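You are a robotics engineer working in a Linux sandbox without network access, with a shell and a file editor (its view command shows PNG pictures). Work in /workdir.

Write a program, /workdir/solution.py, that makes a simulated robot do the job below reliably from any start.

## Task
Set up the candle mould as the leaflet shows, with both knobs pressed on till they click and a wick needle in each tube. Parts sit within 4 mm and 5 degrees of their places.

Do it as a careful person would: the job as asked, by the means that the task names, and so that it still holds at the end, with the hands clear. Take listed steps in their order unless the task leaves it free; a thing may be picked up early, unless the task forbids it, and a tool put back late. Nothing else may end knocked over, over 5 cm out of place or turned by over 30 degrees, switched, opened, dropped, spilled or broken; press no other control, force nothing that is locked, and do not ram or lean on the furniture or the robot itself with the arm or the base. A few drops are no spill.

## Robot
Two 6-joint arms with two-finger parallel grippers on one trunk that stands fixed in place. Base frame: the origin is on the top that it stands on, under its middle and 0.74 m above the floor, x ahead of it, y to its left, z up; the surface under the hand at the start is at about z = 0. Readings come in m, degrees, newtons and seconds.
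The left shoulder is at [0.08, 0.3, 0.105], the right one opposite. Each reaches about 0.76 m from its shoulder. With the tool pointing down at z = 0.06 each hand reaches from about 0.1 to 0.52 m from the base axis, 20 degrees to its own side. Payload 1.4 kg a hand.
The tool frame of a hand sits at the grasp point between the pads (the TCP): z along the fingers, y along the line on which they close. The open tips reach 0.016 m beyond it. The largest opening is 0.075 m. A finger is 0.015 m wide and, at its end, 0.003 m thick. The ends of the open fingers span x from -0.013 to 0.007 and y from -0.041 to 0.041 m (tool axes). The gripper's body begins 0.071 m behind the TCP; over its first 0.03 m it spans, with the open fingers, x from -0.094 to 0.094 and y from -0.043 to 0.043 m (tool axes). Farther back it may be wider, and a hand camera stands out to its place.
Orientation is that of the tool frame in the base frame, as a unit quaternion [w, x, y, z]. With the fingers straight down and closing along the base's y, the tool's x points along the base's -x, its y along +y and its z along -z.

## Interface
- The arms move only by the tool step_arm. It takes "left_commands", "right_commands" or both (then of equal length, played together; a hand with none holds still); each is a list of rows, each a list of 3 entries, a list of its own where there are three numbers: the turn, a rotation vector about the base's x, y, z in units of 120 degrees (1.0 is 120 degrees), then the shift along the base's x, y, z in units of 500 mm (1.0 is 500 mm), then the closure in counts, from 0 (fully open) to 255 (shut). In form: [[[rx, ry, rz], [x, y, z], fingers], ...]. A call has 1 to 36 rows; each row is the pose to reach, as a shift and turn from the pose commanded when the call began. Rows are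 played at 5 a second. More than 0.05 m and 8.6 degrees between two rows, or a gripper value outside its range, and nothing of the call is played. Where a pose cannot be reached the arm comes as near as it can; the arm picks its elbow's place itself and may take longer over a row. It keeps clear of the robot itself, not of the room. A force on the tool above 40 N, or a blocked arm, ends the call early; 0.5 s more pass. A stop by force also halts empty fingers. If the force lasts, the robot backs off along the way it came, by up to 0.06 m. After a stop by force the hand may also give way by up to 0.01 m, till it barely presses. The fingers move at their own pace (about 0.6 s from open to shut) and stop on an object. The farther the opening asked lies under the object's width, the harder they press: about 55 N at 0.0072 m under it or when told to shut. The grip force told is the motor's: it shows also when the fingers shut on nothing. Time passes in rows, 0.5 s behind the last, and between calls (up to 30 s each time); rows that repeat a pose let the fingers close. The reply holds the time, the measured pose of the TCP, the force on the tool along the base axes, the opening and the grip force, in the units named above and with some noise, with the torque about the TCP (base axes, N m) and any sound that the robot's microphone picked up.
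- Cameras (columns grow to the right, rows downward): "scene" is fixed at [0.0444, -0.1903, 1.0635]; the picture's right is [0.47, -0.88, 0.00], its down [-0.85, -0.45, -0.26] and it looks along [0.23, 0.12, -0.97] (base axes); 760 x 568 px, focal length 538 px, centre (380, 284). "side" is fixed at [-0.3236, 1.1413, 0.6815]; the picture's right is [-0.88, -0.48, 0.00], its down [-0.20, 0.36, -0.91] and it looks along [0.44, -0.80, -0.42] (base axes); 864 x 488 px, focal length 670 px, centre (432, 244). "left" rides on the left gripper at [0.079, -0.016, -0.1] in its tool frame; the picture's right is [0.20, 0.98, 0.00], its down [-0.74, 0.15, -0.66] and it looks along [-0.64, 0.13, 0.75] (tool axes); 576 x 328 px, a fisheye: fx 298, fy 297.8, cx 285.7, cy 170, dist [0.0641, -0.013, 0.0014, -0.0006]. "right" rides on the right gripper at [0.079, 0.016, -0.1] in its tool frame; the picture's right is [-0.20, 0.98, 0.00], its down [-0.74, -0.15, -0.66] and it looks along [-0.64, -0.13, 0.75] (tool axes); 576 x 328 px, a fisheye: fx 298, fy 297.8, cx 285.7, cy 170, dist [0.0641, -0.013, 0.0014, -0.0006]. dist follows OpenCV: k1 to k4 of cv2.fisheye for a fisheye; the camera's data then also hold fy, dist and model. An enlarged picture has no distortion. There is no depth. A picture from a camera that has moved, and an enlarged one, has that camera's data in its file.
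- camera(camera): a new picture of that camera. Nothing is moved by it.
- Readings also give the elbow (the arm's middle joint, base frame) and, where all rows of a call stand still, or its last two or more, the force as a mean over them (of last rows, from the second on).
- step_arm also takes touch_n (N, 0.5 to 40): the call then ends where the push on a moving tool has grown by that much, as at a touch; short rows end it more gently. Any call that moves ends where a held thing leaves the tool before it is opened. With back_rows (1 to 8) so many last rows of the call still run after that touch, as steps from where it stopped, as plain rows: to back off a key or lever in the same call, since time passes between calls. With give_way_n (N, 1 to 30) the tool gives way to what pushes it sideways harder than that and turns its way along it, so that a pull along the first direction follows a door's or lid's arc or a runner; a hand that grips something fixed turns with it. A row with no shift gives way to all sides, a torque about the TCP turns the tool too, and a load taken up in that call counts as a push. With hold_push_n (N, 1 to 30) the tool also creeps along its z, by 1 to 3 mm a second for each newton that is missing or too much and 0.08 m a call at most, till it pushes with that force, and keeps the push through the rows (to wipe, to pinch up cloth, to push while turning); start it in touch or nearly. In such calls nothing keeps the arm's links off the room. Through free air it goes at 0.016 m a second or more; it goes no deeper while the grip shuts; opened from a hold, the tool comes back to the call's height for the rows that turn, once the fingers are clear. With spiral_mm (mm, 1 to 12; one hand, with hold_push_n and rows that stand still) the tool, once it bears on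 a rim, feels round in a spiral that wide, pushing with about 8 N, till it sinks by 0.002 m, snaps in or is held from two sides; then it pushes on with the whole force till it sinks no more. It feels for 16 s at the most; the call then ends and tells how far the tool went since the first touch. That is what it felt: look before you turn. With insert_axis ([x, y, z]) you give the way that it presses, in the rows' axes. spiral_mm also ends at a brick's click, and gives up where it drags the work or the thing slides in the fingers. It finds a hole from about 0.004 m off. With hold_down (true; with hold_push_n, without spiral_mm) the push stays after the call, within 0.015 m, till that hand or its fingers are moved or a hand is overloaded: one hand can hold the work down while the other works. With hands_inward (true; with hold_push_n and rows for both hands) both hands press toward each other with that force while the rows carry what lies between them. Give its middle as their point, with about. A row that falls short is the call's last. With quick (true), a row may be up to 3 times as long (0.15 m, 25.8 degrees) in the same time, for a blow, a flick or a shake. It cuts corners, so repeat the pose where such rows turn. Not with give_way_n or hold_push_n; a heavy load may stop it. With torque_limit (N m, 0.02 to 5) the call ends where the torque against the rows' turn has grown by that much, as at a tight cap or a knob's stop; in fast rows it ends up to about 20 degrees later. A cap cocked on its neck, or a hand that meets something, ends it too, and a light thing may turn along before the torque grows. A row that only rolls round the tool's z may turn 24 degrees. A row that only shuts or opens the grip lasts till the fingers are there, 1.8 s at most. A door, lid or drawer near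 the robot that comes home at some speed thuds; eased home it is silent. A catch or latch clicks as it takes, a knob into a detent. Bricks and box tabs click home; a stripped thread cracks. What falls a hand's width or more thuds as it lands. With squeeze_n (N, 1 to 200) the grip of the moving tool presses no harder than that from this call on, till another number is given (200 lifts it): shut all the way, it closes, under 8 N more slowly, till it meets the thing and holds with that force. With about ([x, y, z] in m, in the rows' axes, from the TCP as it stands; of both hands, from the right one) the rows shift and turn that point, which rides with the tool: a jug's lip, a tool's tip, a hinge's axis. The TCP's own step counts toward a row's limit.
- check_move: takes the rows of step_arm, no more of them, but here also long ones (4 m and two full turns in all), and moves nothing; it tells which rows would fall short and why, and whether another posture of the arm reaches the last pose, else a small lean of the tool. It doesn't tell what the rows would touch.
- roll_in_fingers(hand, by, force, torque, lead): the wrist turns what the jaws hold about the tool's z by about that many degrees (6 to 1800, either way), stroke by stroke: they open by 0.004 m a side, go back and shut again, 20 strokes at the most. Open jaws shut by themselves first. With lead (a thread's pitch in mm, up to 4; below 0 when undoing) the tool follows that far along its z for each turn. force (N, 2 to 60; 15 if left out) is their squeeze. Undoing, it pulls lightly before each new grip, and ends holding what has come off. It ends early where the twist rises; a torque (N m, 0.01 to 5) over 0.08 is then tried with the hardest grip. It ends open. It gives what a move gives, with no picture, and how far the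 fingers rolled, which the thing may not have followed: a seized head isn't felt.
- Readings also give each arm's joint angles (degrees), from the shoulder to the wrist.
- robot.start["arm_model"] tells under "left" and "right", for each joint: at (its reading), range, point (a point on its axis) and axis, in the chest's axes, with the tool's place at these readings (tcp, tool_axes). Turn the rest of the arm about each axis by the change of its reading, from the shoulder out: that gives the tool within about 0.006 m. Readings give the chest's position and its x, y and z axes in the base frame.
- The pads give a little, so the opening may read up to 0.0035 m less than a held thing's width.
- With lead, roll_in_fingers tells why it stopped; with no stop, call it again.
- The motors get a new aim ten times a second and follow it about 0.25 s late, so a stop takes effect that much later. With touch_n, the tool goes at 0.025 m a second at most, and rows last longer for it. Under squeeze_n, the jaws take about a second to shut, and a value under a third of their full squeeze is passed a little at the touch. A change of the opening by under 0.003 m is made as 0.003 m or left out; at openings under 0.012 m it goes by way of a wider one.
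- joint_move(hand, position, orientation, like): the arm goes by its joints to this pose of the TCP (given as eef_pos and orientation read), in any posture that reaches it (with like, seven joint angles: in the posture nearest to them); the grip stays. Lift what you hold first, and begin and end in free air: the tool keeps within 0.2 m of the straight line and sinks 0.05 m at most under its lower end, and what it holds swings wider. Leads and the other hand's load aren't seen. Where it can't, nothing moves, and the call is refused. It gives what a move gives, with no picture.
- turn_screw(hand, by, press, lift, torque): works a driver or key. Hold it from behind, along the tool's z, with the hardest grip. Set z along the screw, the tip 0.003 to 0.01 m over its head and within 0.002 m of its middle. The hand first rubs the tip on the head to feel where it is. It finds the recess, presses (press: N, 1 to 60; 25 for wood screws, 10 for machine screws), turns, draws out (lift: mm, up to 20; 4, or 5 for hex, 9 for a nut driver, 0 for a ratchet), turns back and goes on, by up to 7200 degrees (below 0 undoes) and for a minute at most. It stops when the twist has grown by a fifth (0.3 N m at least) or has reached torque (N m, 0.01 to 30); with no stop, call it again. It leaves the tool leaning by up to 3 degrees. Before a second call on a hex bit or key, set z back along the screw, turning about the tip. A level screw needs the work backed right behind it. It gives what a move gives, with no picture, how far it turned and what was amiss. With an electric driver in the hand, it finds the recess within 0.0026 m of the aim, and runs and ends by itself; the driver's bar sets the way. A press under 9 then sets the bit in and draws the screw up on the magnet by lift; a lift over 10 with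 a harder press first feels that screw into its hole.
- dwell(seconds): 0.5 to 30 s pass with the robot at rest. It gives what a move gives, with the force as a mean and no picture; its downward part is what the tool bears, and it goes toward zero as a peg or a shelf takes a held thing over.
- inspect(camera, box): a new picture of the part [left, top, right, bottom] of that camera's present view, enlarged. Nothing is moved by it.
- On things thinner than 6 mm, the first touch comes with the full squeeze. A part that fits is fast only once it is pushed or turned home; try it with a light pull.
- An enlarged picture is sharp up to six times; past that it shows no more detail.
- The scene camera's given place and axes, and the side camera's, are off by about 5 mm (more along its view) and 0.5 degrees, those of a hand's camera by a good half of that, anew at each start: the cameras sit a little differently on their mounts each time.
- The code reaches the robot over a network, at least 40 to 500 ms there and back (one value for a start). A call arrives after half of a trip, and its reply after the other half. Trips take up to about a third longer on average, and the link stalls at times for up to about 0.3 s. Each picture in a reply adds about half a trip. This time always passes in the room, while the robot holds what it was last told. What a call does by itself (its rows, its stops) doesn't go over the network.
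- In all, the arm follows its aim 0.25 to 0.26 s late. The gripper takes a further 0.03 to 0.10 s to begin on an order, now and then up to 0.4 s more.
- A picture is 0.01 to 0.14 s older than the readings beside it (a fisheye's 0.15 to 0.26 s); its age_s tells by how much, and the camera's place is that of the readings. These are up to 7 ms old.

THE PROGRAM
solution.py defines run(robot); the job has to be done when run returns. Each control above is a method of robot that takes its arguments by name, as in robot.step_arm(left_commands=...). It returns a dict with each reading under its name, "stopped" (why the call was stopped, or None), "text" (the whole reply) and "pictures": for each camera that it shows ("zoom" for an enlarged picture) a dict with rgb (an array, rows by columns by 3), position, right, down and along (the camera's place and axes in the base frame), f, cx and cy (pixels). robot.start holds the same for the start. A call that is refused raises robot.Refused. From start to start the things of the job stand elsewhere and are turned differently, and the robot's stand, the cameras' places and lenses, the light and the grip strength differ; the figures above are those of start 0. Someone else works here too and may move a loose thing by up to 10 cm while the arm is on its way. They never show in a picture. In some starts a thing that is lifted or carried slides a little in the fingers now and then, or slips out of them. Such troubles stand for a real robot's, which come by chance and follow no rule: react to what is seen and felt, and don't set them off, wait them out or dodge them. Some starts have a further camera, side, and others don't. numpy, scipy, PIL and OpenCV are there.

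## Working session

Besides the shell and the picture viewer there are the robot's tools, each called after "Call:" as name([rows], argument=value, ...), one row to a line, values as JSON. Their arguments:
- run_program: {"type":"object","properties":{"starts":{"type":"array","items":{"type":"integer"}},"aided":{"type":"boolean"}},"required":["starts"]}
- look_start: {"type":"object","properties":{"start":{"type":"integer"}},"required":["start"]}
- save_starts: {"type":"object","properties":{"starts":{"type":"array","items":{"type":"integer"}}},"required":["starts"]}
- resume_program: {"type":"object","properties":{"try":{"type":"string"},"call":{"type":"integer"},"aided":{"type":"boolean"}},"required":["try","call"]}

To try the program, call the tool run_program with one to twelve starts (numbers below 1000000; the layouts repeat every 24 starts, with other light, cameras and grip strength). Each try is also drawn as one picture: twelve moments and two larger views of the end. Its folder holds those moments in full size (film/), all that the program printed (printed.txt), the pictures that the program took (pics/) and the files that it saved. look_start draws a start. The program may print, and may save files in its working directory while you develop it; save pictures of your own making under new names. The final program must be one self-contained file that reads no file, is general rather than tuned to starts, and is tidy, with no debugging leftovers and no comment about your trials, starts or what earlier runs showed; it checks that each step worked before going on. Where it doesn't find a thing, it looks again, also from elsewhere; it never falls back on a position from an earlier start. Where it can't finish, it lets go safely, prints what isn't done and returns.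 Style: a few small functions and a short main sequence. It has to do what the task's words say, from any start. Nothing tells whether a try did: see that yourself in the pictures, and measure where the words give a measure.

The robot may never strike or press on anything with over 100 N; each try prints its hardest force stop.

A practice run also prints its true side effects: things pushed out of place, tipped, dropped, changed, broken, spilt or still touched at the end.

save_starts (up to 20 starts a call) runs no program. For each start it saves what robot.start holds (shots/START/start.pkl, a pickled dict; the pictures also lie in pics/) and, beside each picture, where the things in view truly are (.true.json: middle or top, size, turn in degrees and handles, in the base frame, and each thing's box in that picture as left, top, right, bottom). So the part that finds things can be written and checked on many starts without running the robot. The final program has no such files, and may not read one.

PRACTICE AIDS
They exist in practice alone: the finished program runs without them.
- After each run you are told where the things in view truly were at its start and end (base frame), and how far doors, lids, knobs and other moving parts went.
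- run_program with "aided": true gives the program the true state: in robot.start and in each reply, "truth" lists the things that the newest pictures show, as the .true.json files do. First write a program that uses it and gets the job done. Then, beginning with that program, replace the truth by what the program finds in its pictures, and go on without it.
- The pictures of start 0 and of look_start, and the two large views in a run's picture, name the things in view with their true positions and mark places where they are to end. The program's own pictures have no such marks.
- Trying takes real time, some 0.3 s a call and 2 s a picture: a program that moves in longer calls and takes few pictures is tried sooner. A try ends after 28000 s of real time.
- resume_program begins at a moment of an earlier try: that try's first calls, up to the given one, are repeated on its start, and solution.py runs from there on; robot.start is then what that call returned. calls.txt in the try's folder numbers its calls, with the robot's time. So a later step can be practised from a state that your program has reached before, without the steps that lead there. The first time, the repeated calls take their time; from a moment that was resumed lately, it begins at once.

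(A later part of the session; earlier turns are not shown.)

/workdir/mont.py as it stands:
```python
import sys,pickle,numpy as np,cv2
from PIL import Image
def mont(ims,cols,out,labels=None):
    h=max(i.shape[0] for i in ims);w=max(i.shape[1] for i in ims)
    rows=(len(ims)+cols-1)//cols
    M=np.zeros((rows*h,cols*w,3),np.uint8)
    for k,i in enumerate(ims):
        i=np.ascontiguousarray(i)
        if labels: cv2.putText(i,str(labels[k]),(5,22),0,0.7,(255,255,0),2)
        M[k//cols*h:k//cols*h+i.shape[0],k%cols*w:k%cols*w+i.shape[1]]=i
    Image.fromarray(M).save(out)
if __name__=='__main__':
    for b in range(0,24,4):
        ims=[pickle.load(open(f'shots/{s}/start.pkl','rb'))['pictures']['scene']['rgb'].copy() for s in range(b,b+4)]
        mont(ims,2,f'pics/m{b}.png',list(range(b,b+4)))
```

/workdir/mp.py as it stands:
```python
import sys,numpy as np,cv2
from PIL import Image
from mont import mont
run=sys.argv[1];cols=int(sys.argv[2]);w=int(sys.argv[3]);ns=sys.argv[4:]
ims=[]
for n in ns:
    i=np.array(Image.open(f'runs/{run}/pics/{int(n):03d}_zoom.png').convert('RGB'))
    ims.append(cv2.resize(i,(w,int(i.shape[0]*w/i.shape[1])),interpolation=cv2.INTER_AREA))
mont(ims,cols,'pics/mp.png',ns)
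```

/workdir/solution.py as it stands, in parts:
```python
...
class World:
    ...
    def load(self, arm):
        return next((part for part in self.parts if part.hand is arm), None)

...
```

View /workdir/runs/045_start2405/film.png

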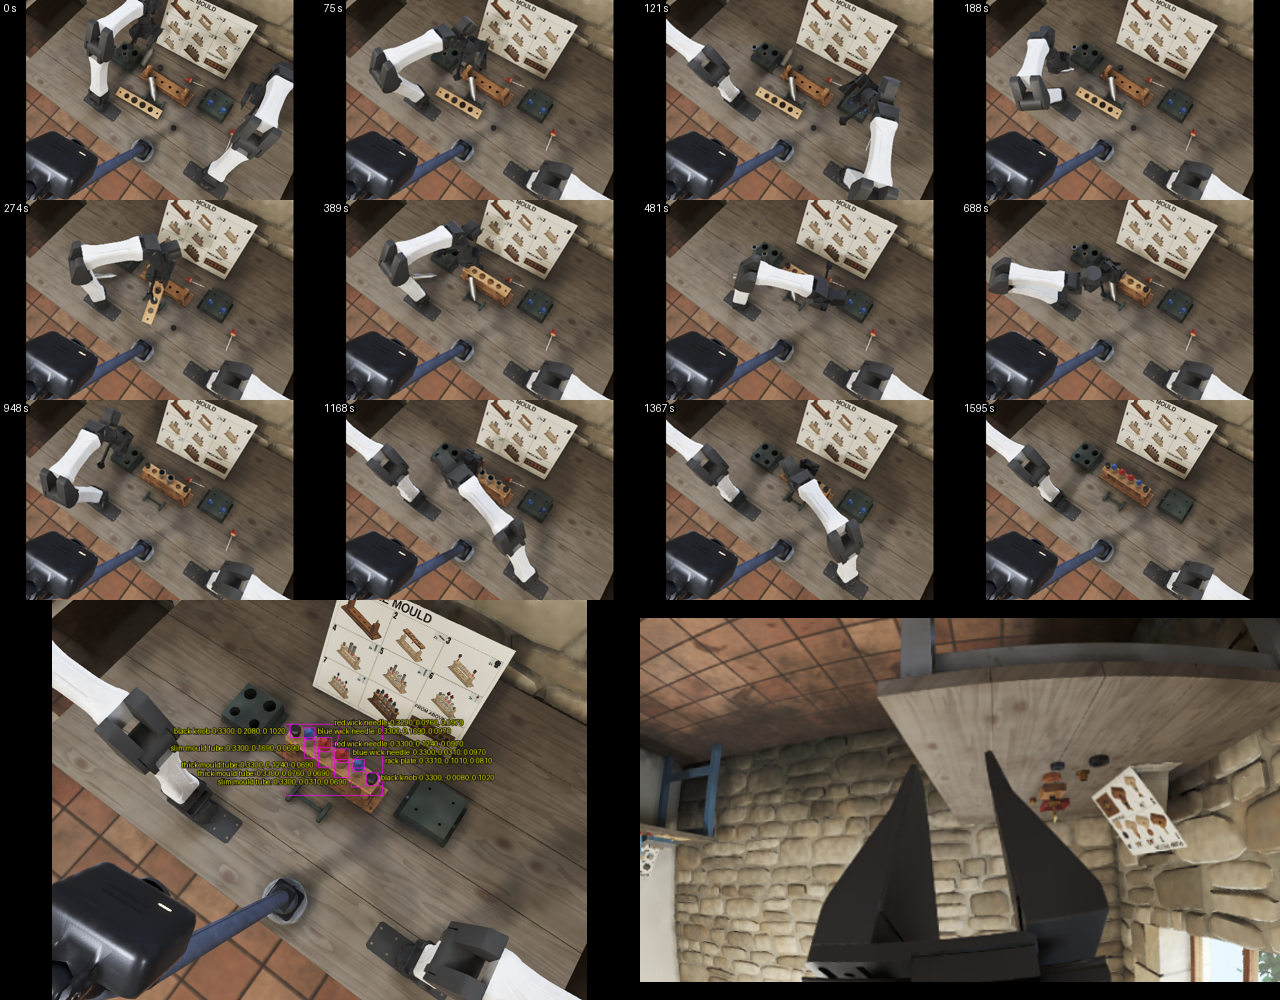

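```bash
cd /workdir && ls runs/045_start2405/pics | grep -c png; ls runs/045_start2405/pics | sed 's/^[0-9]*_//' | sort | uniq -c; cat runs/045_start2405/pics/$(ls runs/045_start2405/pics | grep json | sed -n 50p); echo; python - <<'E'
import re
L=[l.split() for l in open('runs/045_start2405/calls.txt')]
import collections
print(collections.Counter(l[3] for l in L if len(l)>3))
prev=0
for l in L:
    t=float(l[1])
    if t-prev>12: print(l, round(t-prev,1))
    prev=t
E
grep -n "def " solution.py | wc -l; grep -n "stopped" solution.py
```

```text
129
      1 left.json
      1 left.png
      1 right.json
      1 right.png
      1 scene.json
      1 scene.png
      1 side.json
      1 side.png
    125 zoom.json
    125 zoom.png
{"position": [0.208, 0.1431, 0.1366], "right": [0.182, 0.9711, -0.1543], "down": [-0.415, 0.2181, 0.8832], "along": [0.8914, -0.0968, 0.4427], "f": 307.1, "cx": 284.4, "cy": 340.8, "age_s": 0.168}
Counter({'step_arm': 706, 'inspect': 125, 'dwell': 109})
['7', '48.4', 's', 'step_arm'] 35.1
['38', '150.0', 's', 'step_arm'] 15.4
['80', '231.8', 's', 'step_arm'] 20.5
['140', '331.0', 's', 'step_arm'] 15.7
['290', '582.5', 's', 'step_arm'] 19.4
['502', '923.2', 's', 'step_arm'] 13.2
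175
946:            if reply['stopped'] or 'out of reach' in reply['text']:
948:                raise Trouble(f'the {self.name} arm {reply["stopped"] or "fell short"}')
```

View /workdir/runs/047_start2423/film.png

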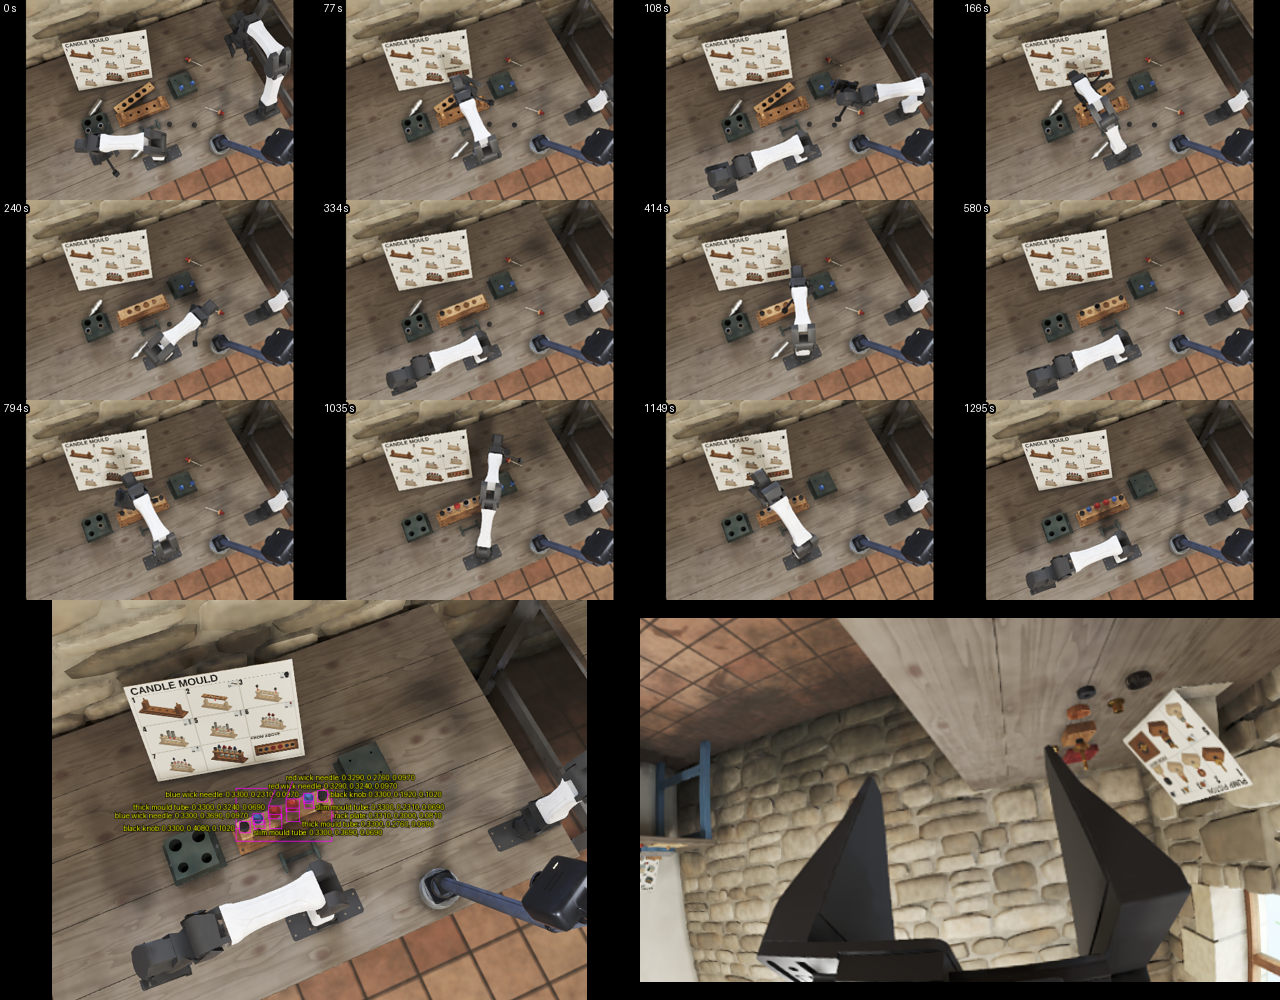

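```bash
cd /workdir && python - <<'E'
import json,glob,os
L=[l.split() for l in open('runs/045_start2405/calls.txt')]
ins=[l for l in L if l[3]=='inspect']
fs=sorted(glob.glob('runs/045_start2405/pics/*_zoom.json'))
for l,f in zip(ins,fs):
    d=json.load(open(f))
    print(os.path.basename(f)[:3], l[0], l[1], [round(x,2) for x in d['position']], end=' | ')
E
python mp.py 045_start2405 6 300 $(ls runs/045_start2405/pics | grep zoom.png | cut -c1-3 | sed -n 40,87p); sed -n 925,1010p solution.py
```

```text
005 3 11.6 [-0.05, -0.13, 1.01] | 006 4 12.2 [-0.05, -0.13, 1.01] | 007 5 12.8 [-0.05, -0.13, 1.01] | 008 6 13.3 [-0.05, -0.13, 1.01] | 012 9 50.2 [0.2, 0.29, 0.28] | 016 12 57.7 [0.19, -0.05, 0.27] | 021 16 68.7 [0.29, 0.08, 0.23] | 027 20 81.5 [0.33, 0.28, 0.35] | 033 24 95.0 [0.22, -0.3, 0.29] | 037 27 103.0 [0.14, 0.09, 0.3] | 042 31 113.7 [0.29, -0.08, 0.23] | 047 35 126.5 [0.29, -0.22, 0.32] | 057 42 158.7 [0.29, 0.22, 0.16] | 061 46 164.7 [0.29, 0.22, 0.13] | 075 58 180.0 [0.29, 0.22, 0.16] | 079 61 189.9 [0.1, 0.47, 0.17] | 099 79 211.3 [0.11, 0.47, 0.17] | 107 86 243.6 [0.13, 0.17, 0.19] | 112 90 249.1 [0.14, 0.17, 0.16] | 128 105 267.4 [0.14, 0.17, 0.19] | 133 109 279.7 [0.35, 0.09, 0.26] | 138 114 285.8 [0.35, 0.09, 0.23] | 143 118 290.7 [0.35, 0.09, 0.24] | 165 139 315.3 [0.35, 0.09, 0.26] | 171 144 338.8 [0.06, -0.08, 0.15] | 175 148 344.8 [0.06, -0.08, 0.12] | 188 160 359.6 [0.06, -0.08, 0.15] | 191 163 366.8 [0.28, 0.31, 0.24] | 199 170 375.5 [0.28, 0.31, 0.2] | 228 197 419.7 [0.39, 0.14, 0.21] | 232 201 425.3 [0.39, 0.14, 0.18] | 246 214 441.3 [0.39, 0.14, 0.21] | 250 218 453.8 [0.37, 0.02, 0.29] | 257 224 461.1 [0.37, 0.02, 0.26] | 261 228 466.1 [0.37, 0.02, 0.26] | 296 261 525.9 [0.24, 0.4, 0.19] | 300 265 531.4 [0.24, 0.4, 0.15] | 313 277 546.0 [0.24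, 0.4, 0.19] | 322 286 561.3 [-0.05, -0.13, 1.01] | 323 287 561.9 [-0.05, -0.13, 1.01] | 324 288 562.5 [-0.05, -0.13, 1.01] | 325 289 563.1 [-0.05, -0.13, 1.01] | 331 294 589.1 [0.27, 0.53, 0.2] | 335 298 594.5 [0.27, 0.53, 0.16] | 349 312 611.8 [0.26, 0.53, 0.19] | 354 316 623.5 [0.21, 0.14, 0.14] | 357 319 627.1 [0.21, 0.14, 0.13] | 362 324 633.0 [0.21, 0.14, 0.13] | 367 329 638.8 [0.21, 0.14, 0.11] | 373 335 645.8 [0.21, 0.14, 0.11] | 402 363 678.1 [0.22, 0.13, 0.11] | 409 369 700.1 [0.3, 0.22, 0.2] | 414 374 707.5 [0.3, 0.22, 0.2] | 428 387 730.8 [-0.05, -0.13, 1.01] | 429 388 731.4 [-0.05, -0.13, 1.01] | 430 389 732.0 [-0.05, -0.13, 1.01] | 431 390 732.6 [-0.05, -0.13, 1.01] | 438 397 759.4 [0.19, 0.06, 0.11] | 443 401 765.5 [0.19, 0.06, 0.07] | 456 414 781.6 [0.16, 0.11, 0.09] | 459 417 789.4 [0.23, 0.24, 0.13] | 478 435 810.6 [0.23, 0.24, 0.13] | 483 440 826.5 [0.21, 0.36, 0.21] | 487 444 832.0 [0.21, 0.36, 0.17] | 499 456 846.2 [0.21, 0.36, 0.2] | 504 460 861.5 [0.21, 0.04, 0.17] | 507 463 865.2 [0.21, 0.04, 0.16] | 511 467 870.0 [0.21, 0.04, 0.16] | 516 472 875.8 [0.21, 0.04, 0.14] | 546 501 910.0 [0.21, 0.04, 0.13] | 551 506 930.4 [0.19, 0.33, 0.22] | 555 510 936.1 [0.19, 0.33, 0.18] | 568 522 951.0 [0.19, 0.33, 0.22] | 571 525 959.3 [0.27, 0.28, 0.25] | 574 528 963.3 [0.27, 0.28, 0.24] | 579 533 969.7 [0.27, 0.28, 0.22] | 608 561 1003.2 [0.27, 0.28, 0.21] | 614 567 1022.8 [0.28, 0.27, 0.23] | 618 571 1028.2 [0.28, 0.27, 0.19] | 633 586 1046.7 [0.28, 0.27, 0.22] | 638 590 1058.0 [0.3, 0.15, 0.26] | 642 594 1063.2 [0.29, 0.15, 0.25] | 649 601 1071.7 [0.29, 0.15, 0.25] | 654 606 1078.0 [0.29, 0.15, 0.23] | 683 634 1110.9 [0.29, 0.15, 0.23] | 690 641 1132.7 [0.25, -0.29, 0.19] | 694 645 1138.2 [0.25, -0.29, 0.16] | 707 658 1153.8 [0.25, -0.29, 0.19] | 711 662 1164.8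 [0.19, 0.15, 0.2] | 715 665 1168.6 [0.2, 0.16, 0.2] | 718 668 1172.4 [0.2, 0.15, 0.2] | 728 678 1184.2 [0.2, 0.15, 0.12] | 746 696 1206.2 [0.2, 0.15, 0.17] | 752 702 1222.9 [0.43, -0.12, 0.14] | 756 706 1229.2 [0.43, -0.12, 0.11] | 772 721 1247.6 [0.43, -0.12, 0.13] | 776 725 1260.4 [0.23, -0.15, 0.16] | 795 744 1282.9 [0.22, -0.15, 0.14] | 800 749 1293.8 [0.24, -0.3, 0.21] | 805 753 1299.5 [0.24, -0.3, 0.18] | 818 766 1315.3 [0.24, -0.29, 0.21] | 822 770 1328.8 [0.19, 0.09, 0.25] | 826 774 1333.9 [0.19, 0.09, 0.25] | 833 781 1342.2 [0.19, 0.09, 0.25] | 843 791 1354.0 [0.19, 0.09, 0.17] | 846 794 1358.1 [0.19, 0.09, 0.17] | 863 810 1378.5 [0.19, 0.09, 0.21] | 871 818 1410.6 [0.3, -0.0, 0.2] | 875 822 1415.8 [0.3, -0.01, 0.17] | 891 838 1434.7 [0.3, -0.0, 0.2] | 895 841 1443.0 [0.21, 0.12, 0.28] | 898 844 1447.2 [0.21, 0.12, 0.27] | 908 854 1459.0 [0.21, 0.12, 0.19] | 925 871 1480.0 [0.21, 0.12, 0.23] | 933 879 1502.8 [0.24, -0.27, 0.21] | 937 883 1509.2 [0.24, -0.27, 0.18] | 951 896 1525.7 [0.24, -0.27, 0.21] | 954 899 1533.7 [0.26, -0.07, 0.29] | 957 902 1538.2 [0.25, -0.07, 0.29] | 967 912 1550.7 [0.25, -0.07, 0.21] | 985 930 1573.1 [0.25, -0.07, 0.25] | 990 935 1587.0 [-0.05, -0.13, 1.01] | 991 936 1587.5 [-0.05, -0.13, 1.01] | 992 937 1588.1 [-0.05, -0.13, 1.01] | 993 938 1588.8 [-0.05, -0.13, 1.01] |         mount = inverse(links(self.side, self.joints)[6]) @ view.frame
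        return view, lambda states: self.tool(states) @ twisted(mount, self.errors(states)[5], mount[:3, 3])

    def reset_aim(self):
        """Takes the motors to aim at where the arm is, as they do after a move that the robot has cut short."""
        self.aim, self.lead = self.joints, np.zeros(6)

    def command(self, aims):
        """Sends these postures as the motors' aims."""
        aims = np.clip(aims, *JOINT_RANGE)
        aims = np.vstack([steps_between(self.side, *pair, 35) for pair in zip([self.aim, *aims], aims)])
        fingers = int(round(255 * (1 - self.opening / WIDEST)))
        for rows in batches(aims, 24):
            twists = twist_between(links(self.side, self.aim)[6], links(self.side, rows)[6])
            commands = [[(move[3:] / np.radians(120)).tolist(), (move[:3] / 500).tolist(), fingers] for move in twists]
            try:
                reply = self.robot.step_arm(**{self.name + '_commands': commands})
            except self.robot.Refused as refusal:
                raise Trouble(f'a move of the {self.name} arm was refused: {refusal}') from None
            self.read(reply)
            self.aim = rows[-1]
            if reply['stopped'] or 'out of reach' in reply['text']:
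                self.reset_aim()
                raise Trouble(f'the {self.name} arm {reply["stopped"] or "fell short"}')

    def follow(self, path, gain=0.7):
        """Goes through these postures, and learns how far the aims have to lead the soft joints."""
        for change in np.diff(np.r_[self.joints[0], path[:, 0]]):
            self.drag = np.clip(self.drag + np.sign(change) * (change / 0.15) ** 2, -1, 1)
        self.command(path + self.lead)
        self.lead = np.clip(self.lead + gain * (path[-1] - self.joints), -MOST_LEAD, MOST_LEAD)

    def can_reach(self, tool):
        return self.solve(tool)[1] > -3

    def reach(self, tool, gain=0.7):
        self.follow(steps_between(self.side, self.aim - self.lead, self.solve(tool)[0], 15), gain)

    def glide(self, goal, step=12, gain=0.7, strain=35):
        """Moves the tool in a straight line, so many mm a call, and tells whether it got there.

        It eases off where it is held back till its aim is strain mm ahead of it, or till it pushes hard.
        """
        start, lead, wound = self.tool(), self.lead, 0
        twist = twist_between(start, goal)
        count, way = int(max(length(twist[:3]) / step, np.degrees(length(twist[3:])) / 4)) + 1, unit(twist[:3])
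        for share in np.arange(1, count + 12) / count:
            tool = twisted(start, min(share, 1) * twist, start[:3, 3])
            if not self.can_reach(tool):
                return False
            self.reach(tool, gain)
            behind = (tool - self.tool())[:3, 3] @ way
            if share >= 1 and behind < 3:
                return True
            if behind + wound > strain or (behind > 2 and -self.force @ way > 22) or (share >= 1 and not gain):
                break
            lead, wound = (self.lead, 0) if behind < 2 else (lead, wound + gain * behind)
        self.lead = lead
        self.reach(pose(-behind * way) @ tool, 0)
        return False

    def rise(self, height, *how):
        return self.glide(shift(z=height) @ self.tool(), *how)

    def miss(self, goal, points=np.zeros((1, 3))):
        """How far these points, which ride with the tool, are from their goal; height counts less."""
        return length((apply(self.tool(), points) - apply(goal, points)) * [1, 1, 0.4]).max()

    def settle(self, goal, within, tries, points=np.zeros((1, 3))):
        """Corrects the tool's pose in free air till the points are so near to their places."""
        lead = self.lead
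        for _ in range(tries if self.can_reach(goal) else 0):
            if self.miss(goal, points) > within:
                self.reach(goal, 0.5)
        if self.miss(goal, points) > within + 3:
            self.lead = lead
            self.reach(self.tool(), 0)
            raise Trouble(f'the {self.name} hand does not get to its place')

    def set_fingers(self, opening):
        self.opening = np.clip(opening, 0, WIDEST)
        self.command(np.array([self.aim] * 2))


# ---------------------------------------------------------------- keeping track of the parts
```

View /workdir/pics/mp.png

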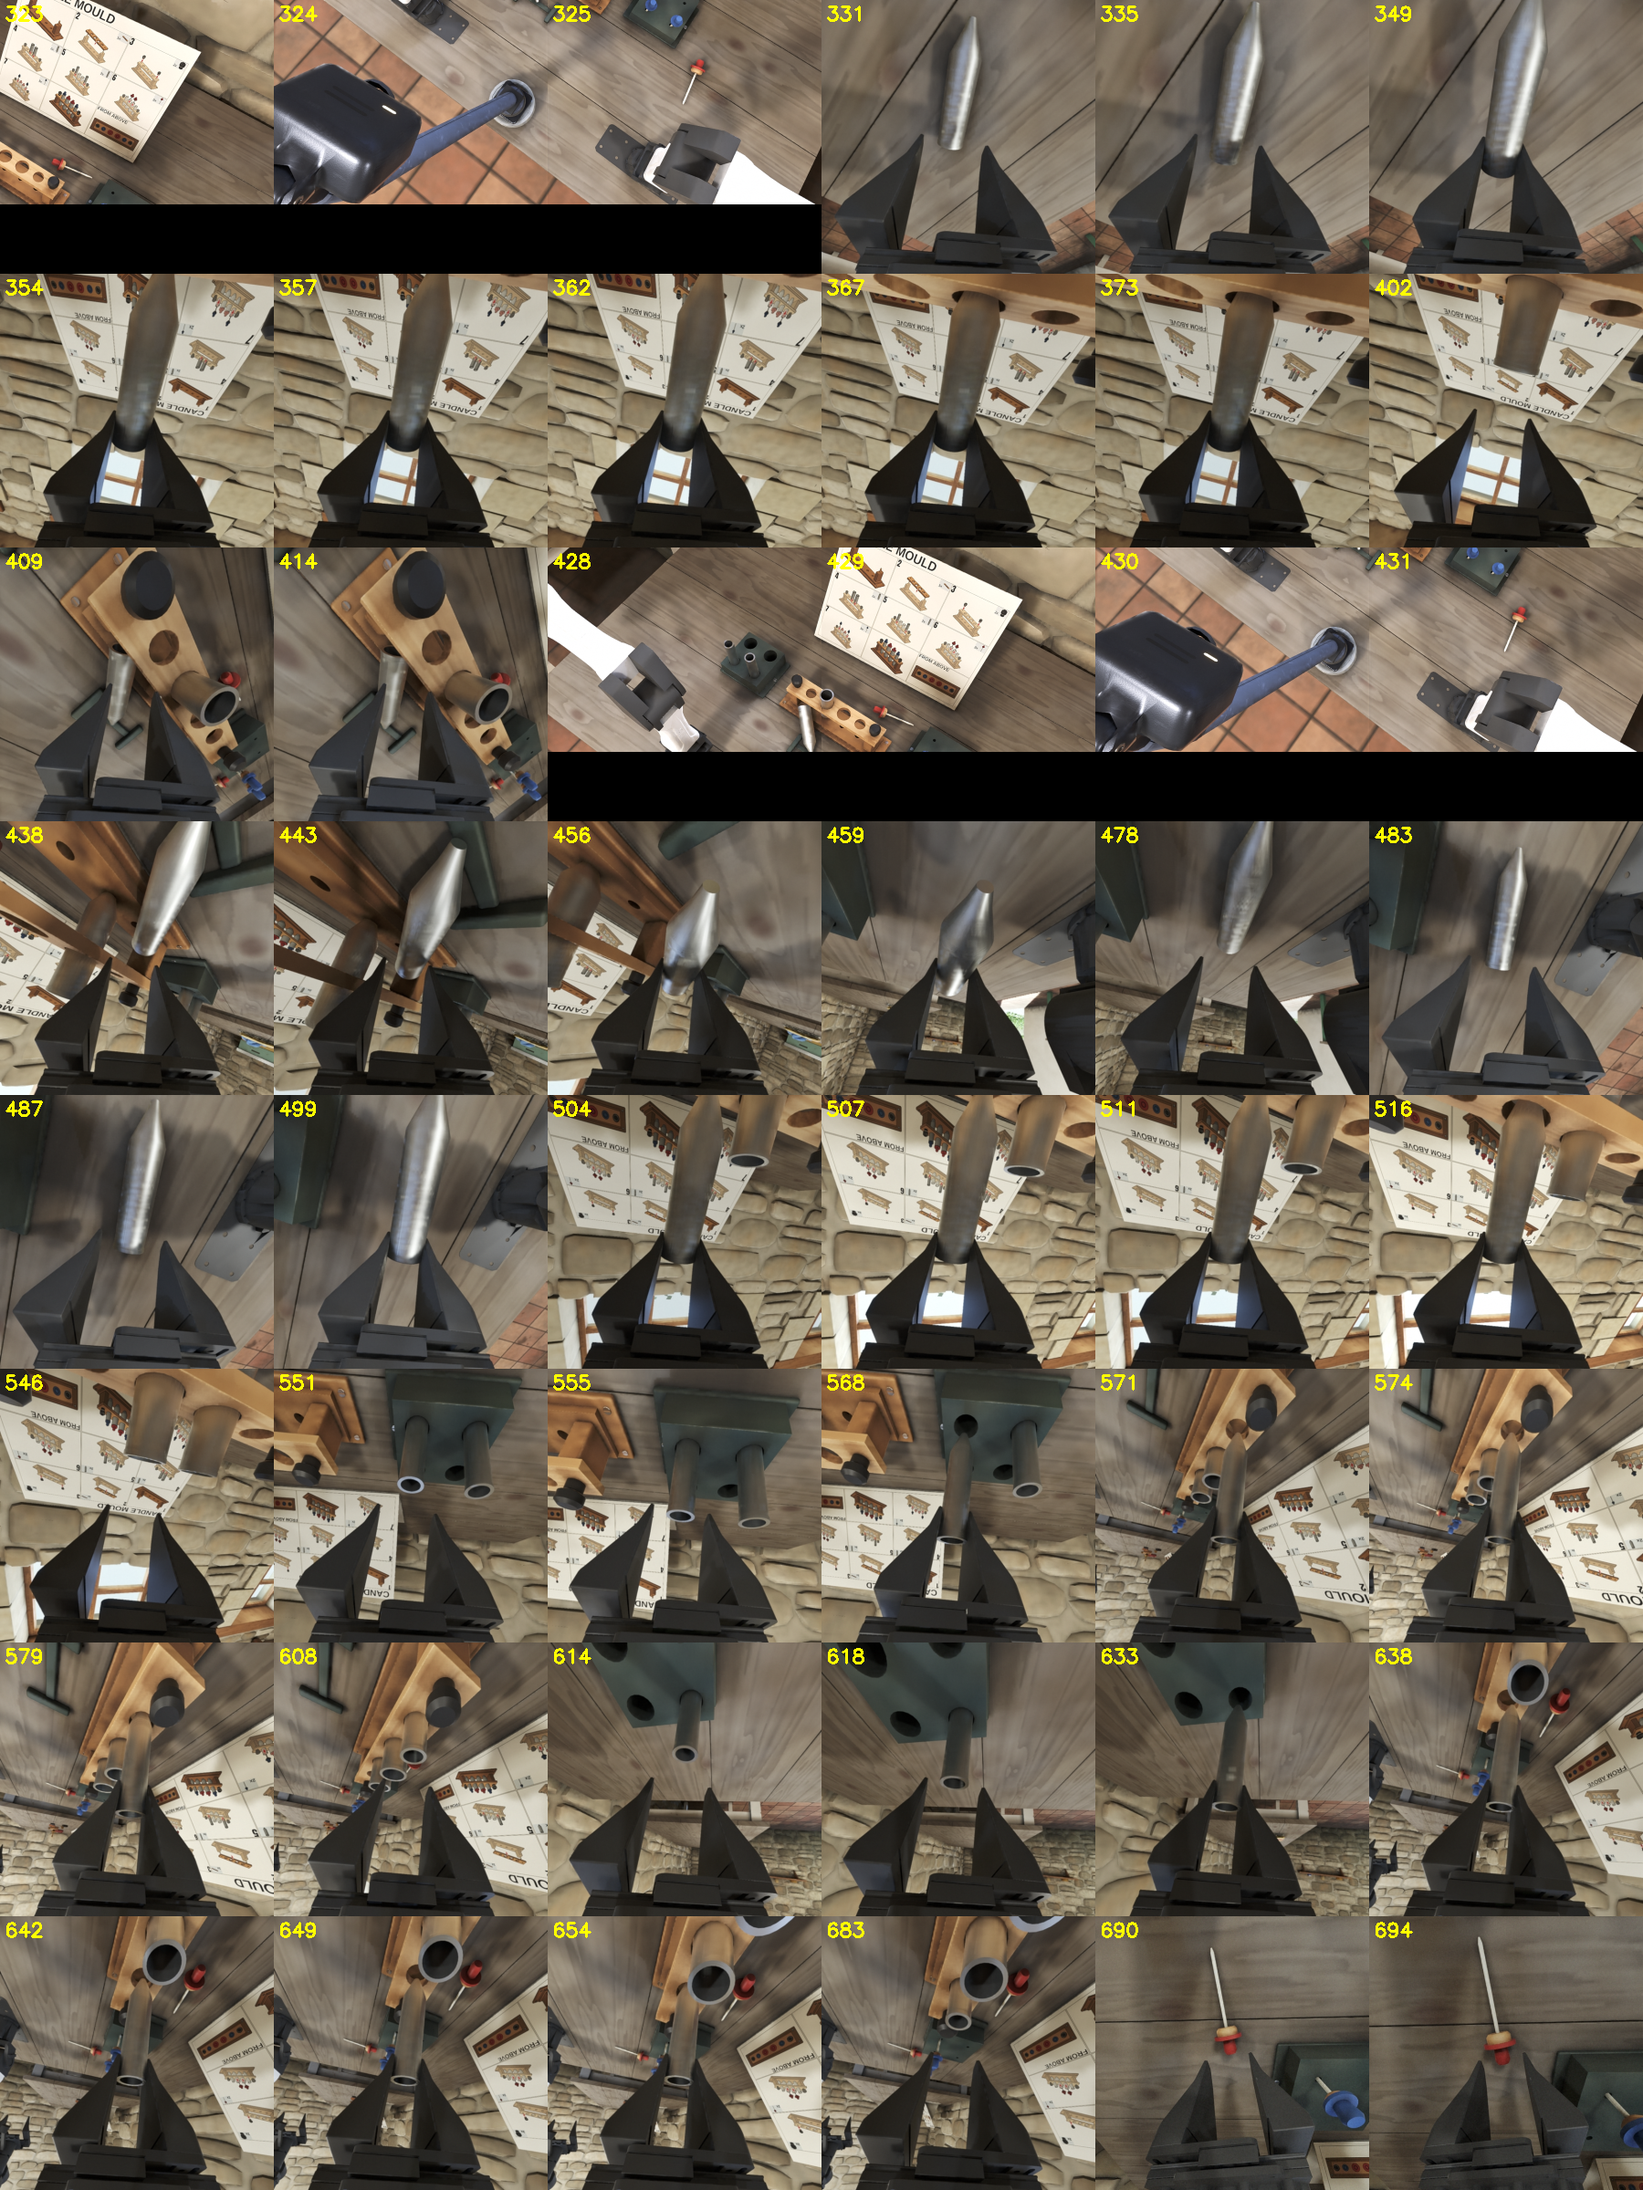

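```bash
cd /workdir && cmp solution.py final_v8.py && for d in runs/045_* runs/046_* runs/047_*; do cmp -s solution.py $d/solution.py || echo "differs $d"; done; echo "compared"; grep -n -E "open\(|pickle|np\.load|np\.save|imwrite|imread|truth|os\.|sys\." solution.py | head; grep -n -i -E "#.*(start [0-9]|trial|earlier run|debug|todo)" solution.py | head; grep -n "^import\|^from" solution.py; grep -n "print(" solution.py; sed -n '/^def run/,$p' solution.py; python -m pyflakes solution.py 2>&1 | head; cat runs/04[567]_*/printed.txt | grep -c "left the tool"; grep -l "left the tool" runs/04[567]_*/printed.txt | wc -l
```

```text
compared
6:from contextlib import suppress
7:from itertools import takewhile
9:import cv2
10:import numpy as np
11:from scipy.linalg import block_diag
12:from scipy.spatial.transform import Rotation
733:    def ignore_print(self):
1200:        search.ignore_print()
1699:            print(trouble)
1792:            print(trouble)
1806:    print('Not in place: ' + ', '.join(missing) if missing else 'The candle mould is set up.')
1815:        print(trouble)
def run(robot):
    world = World(robot)
    try:
        prepare(world)
        assemble(world)
    except Trouble as trouble:
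        print(trouble)
    finally:
        finish(world)
python3.13: No module named pyflakes
9
6
```

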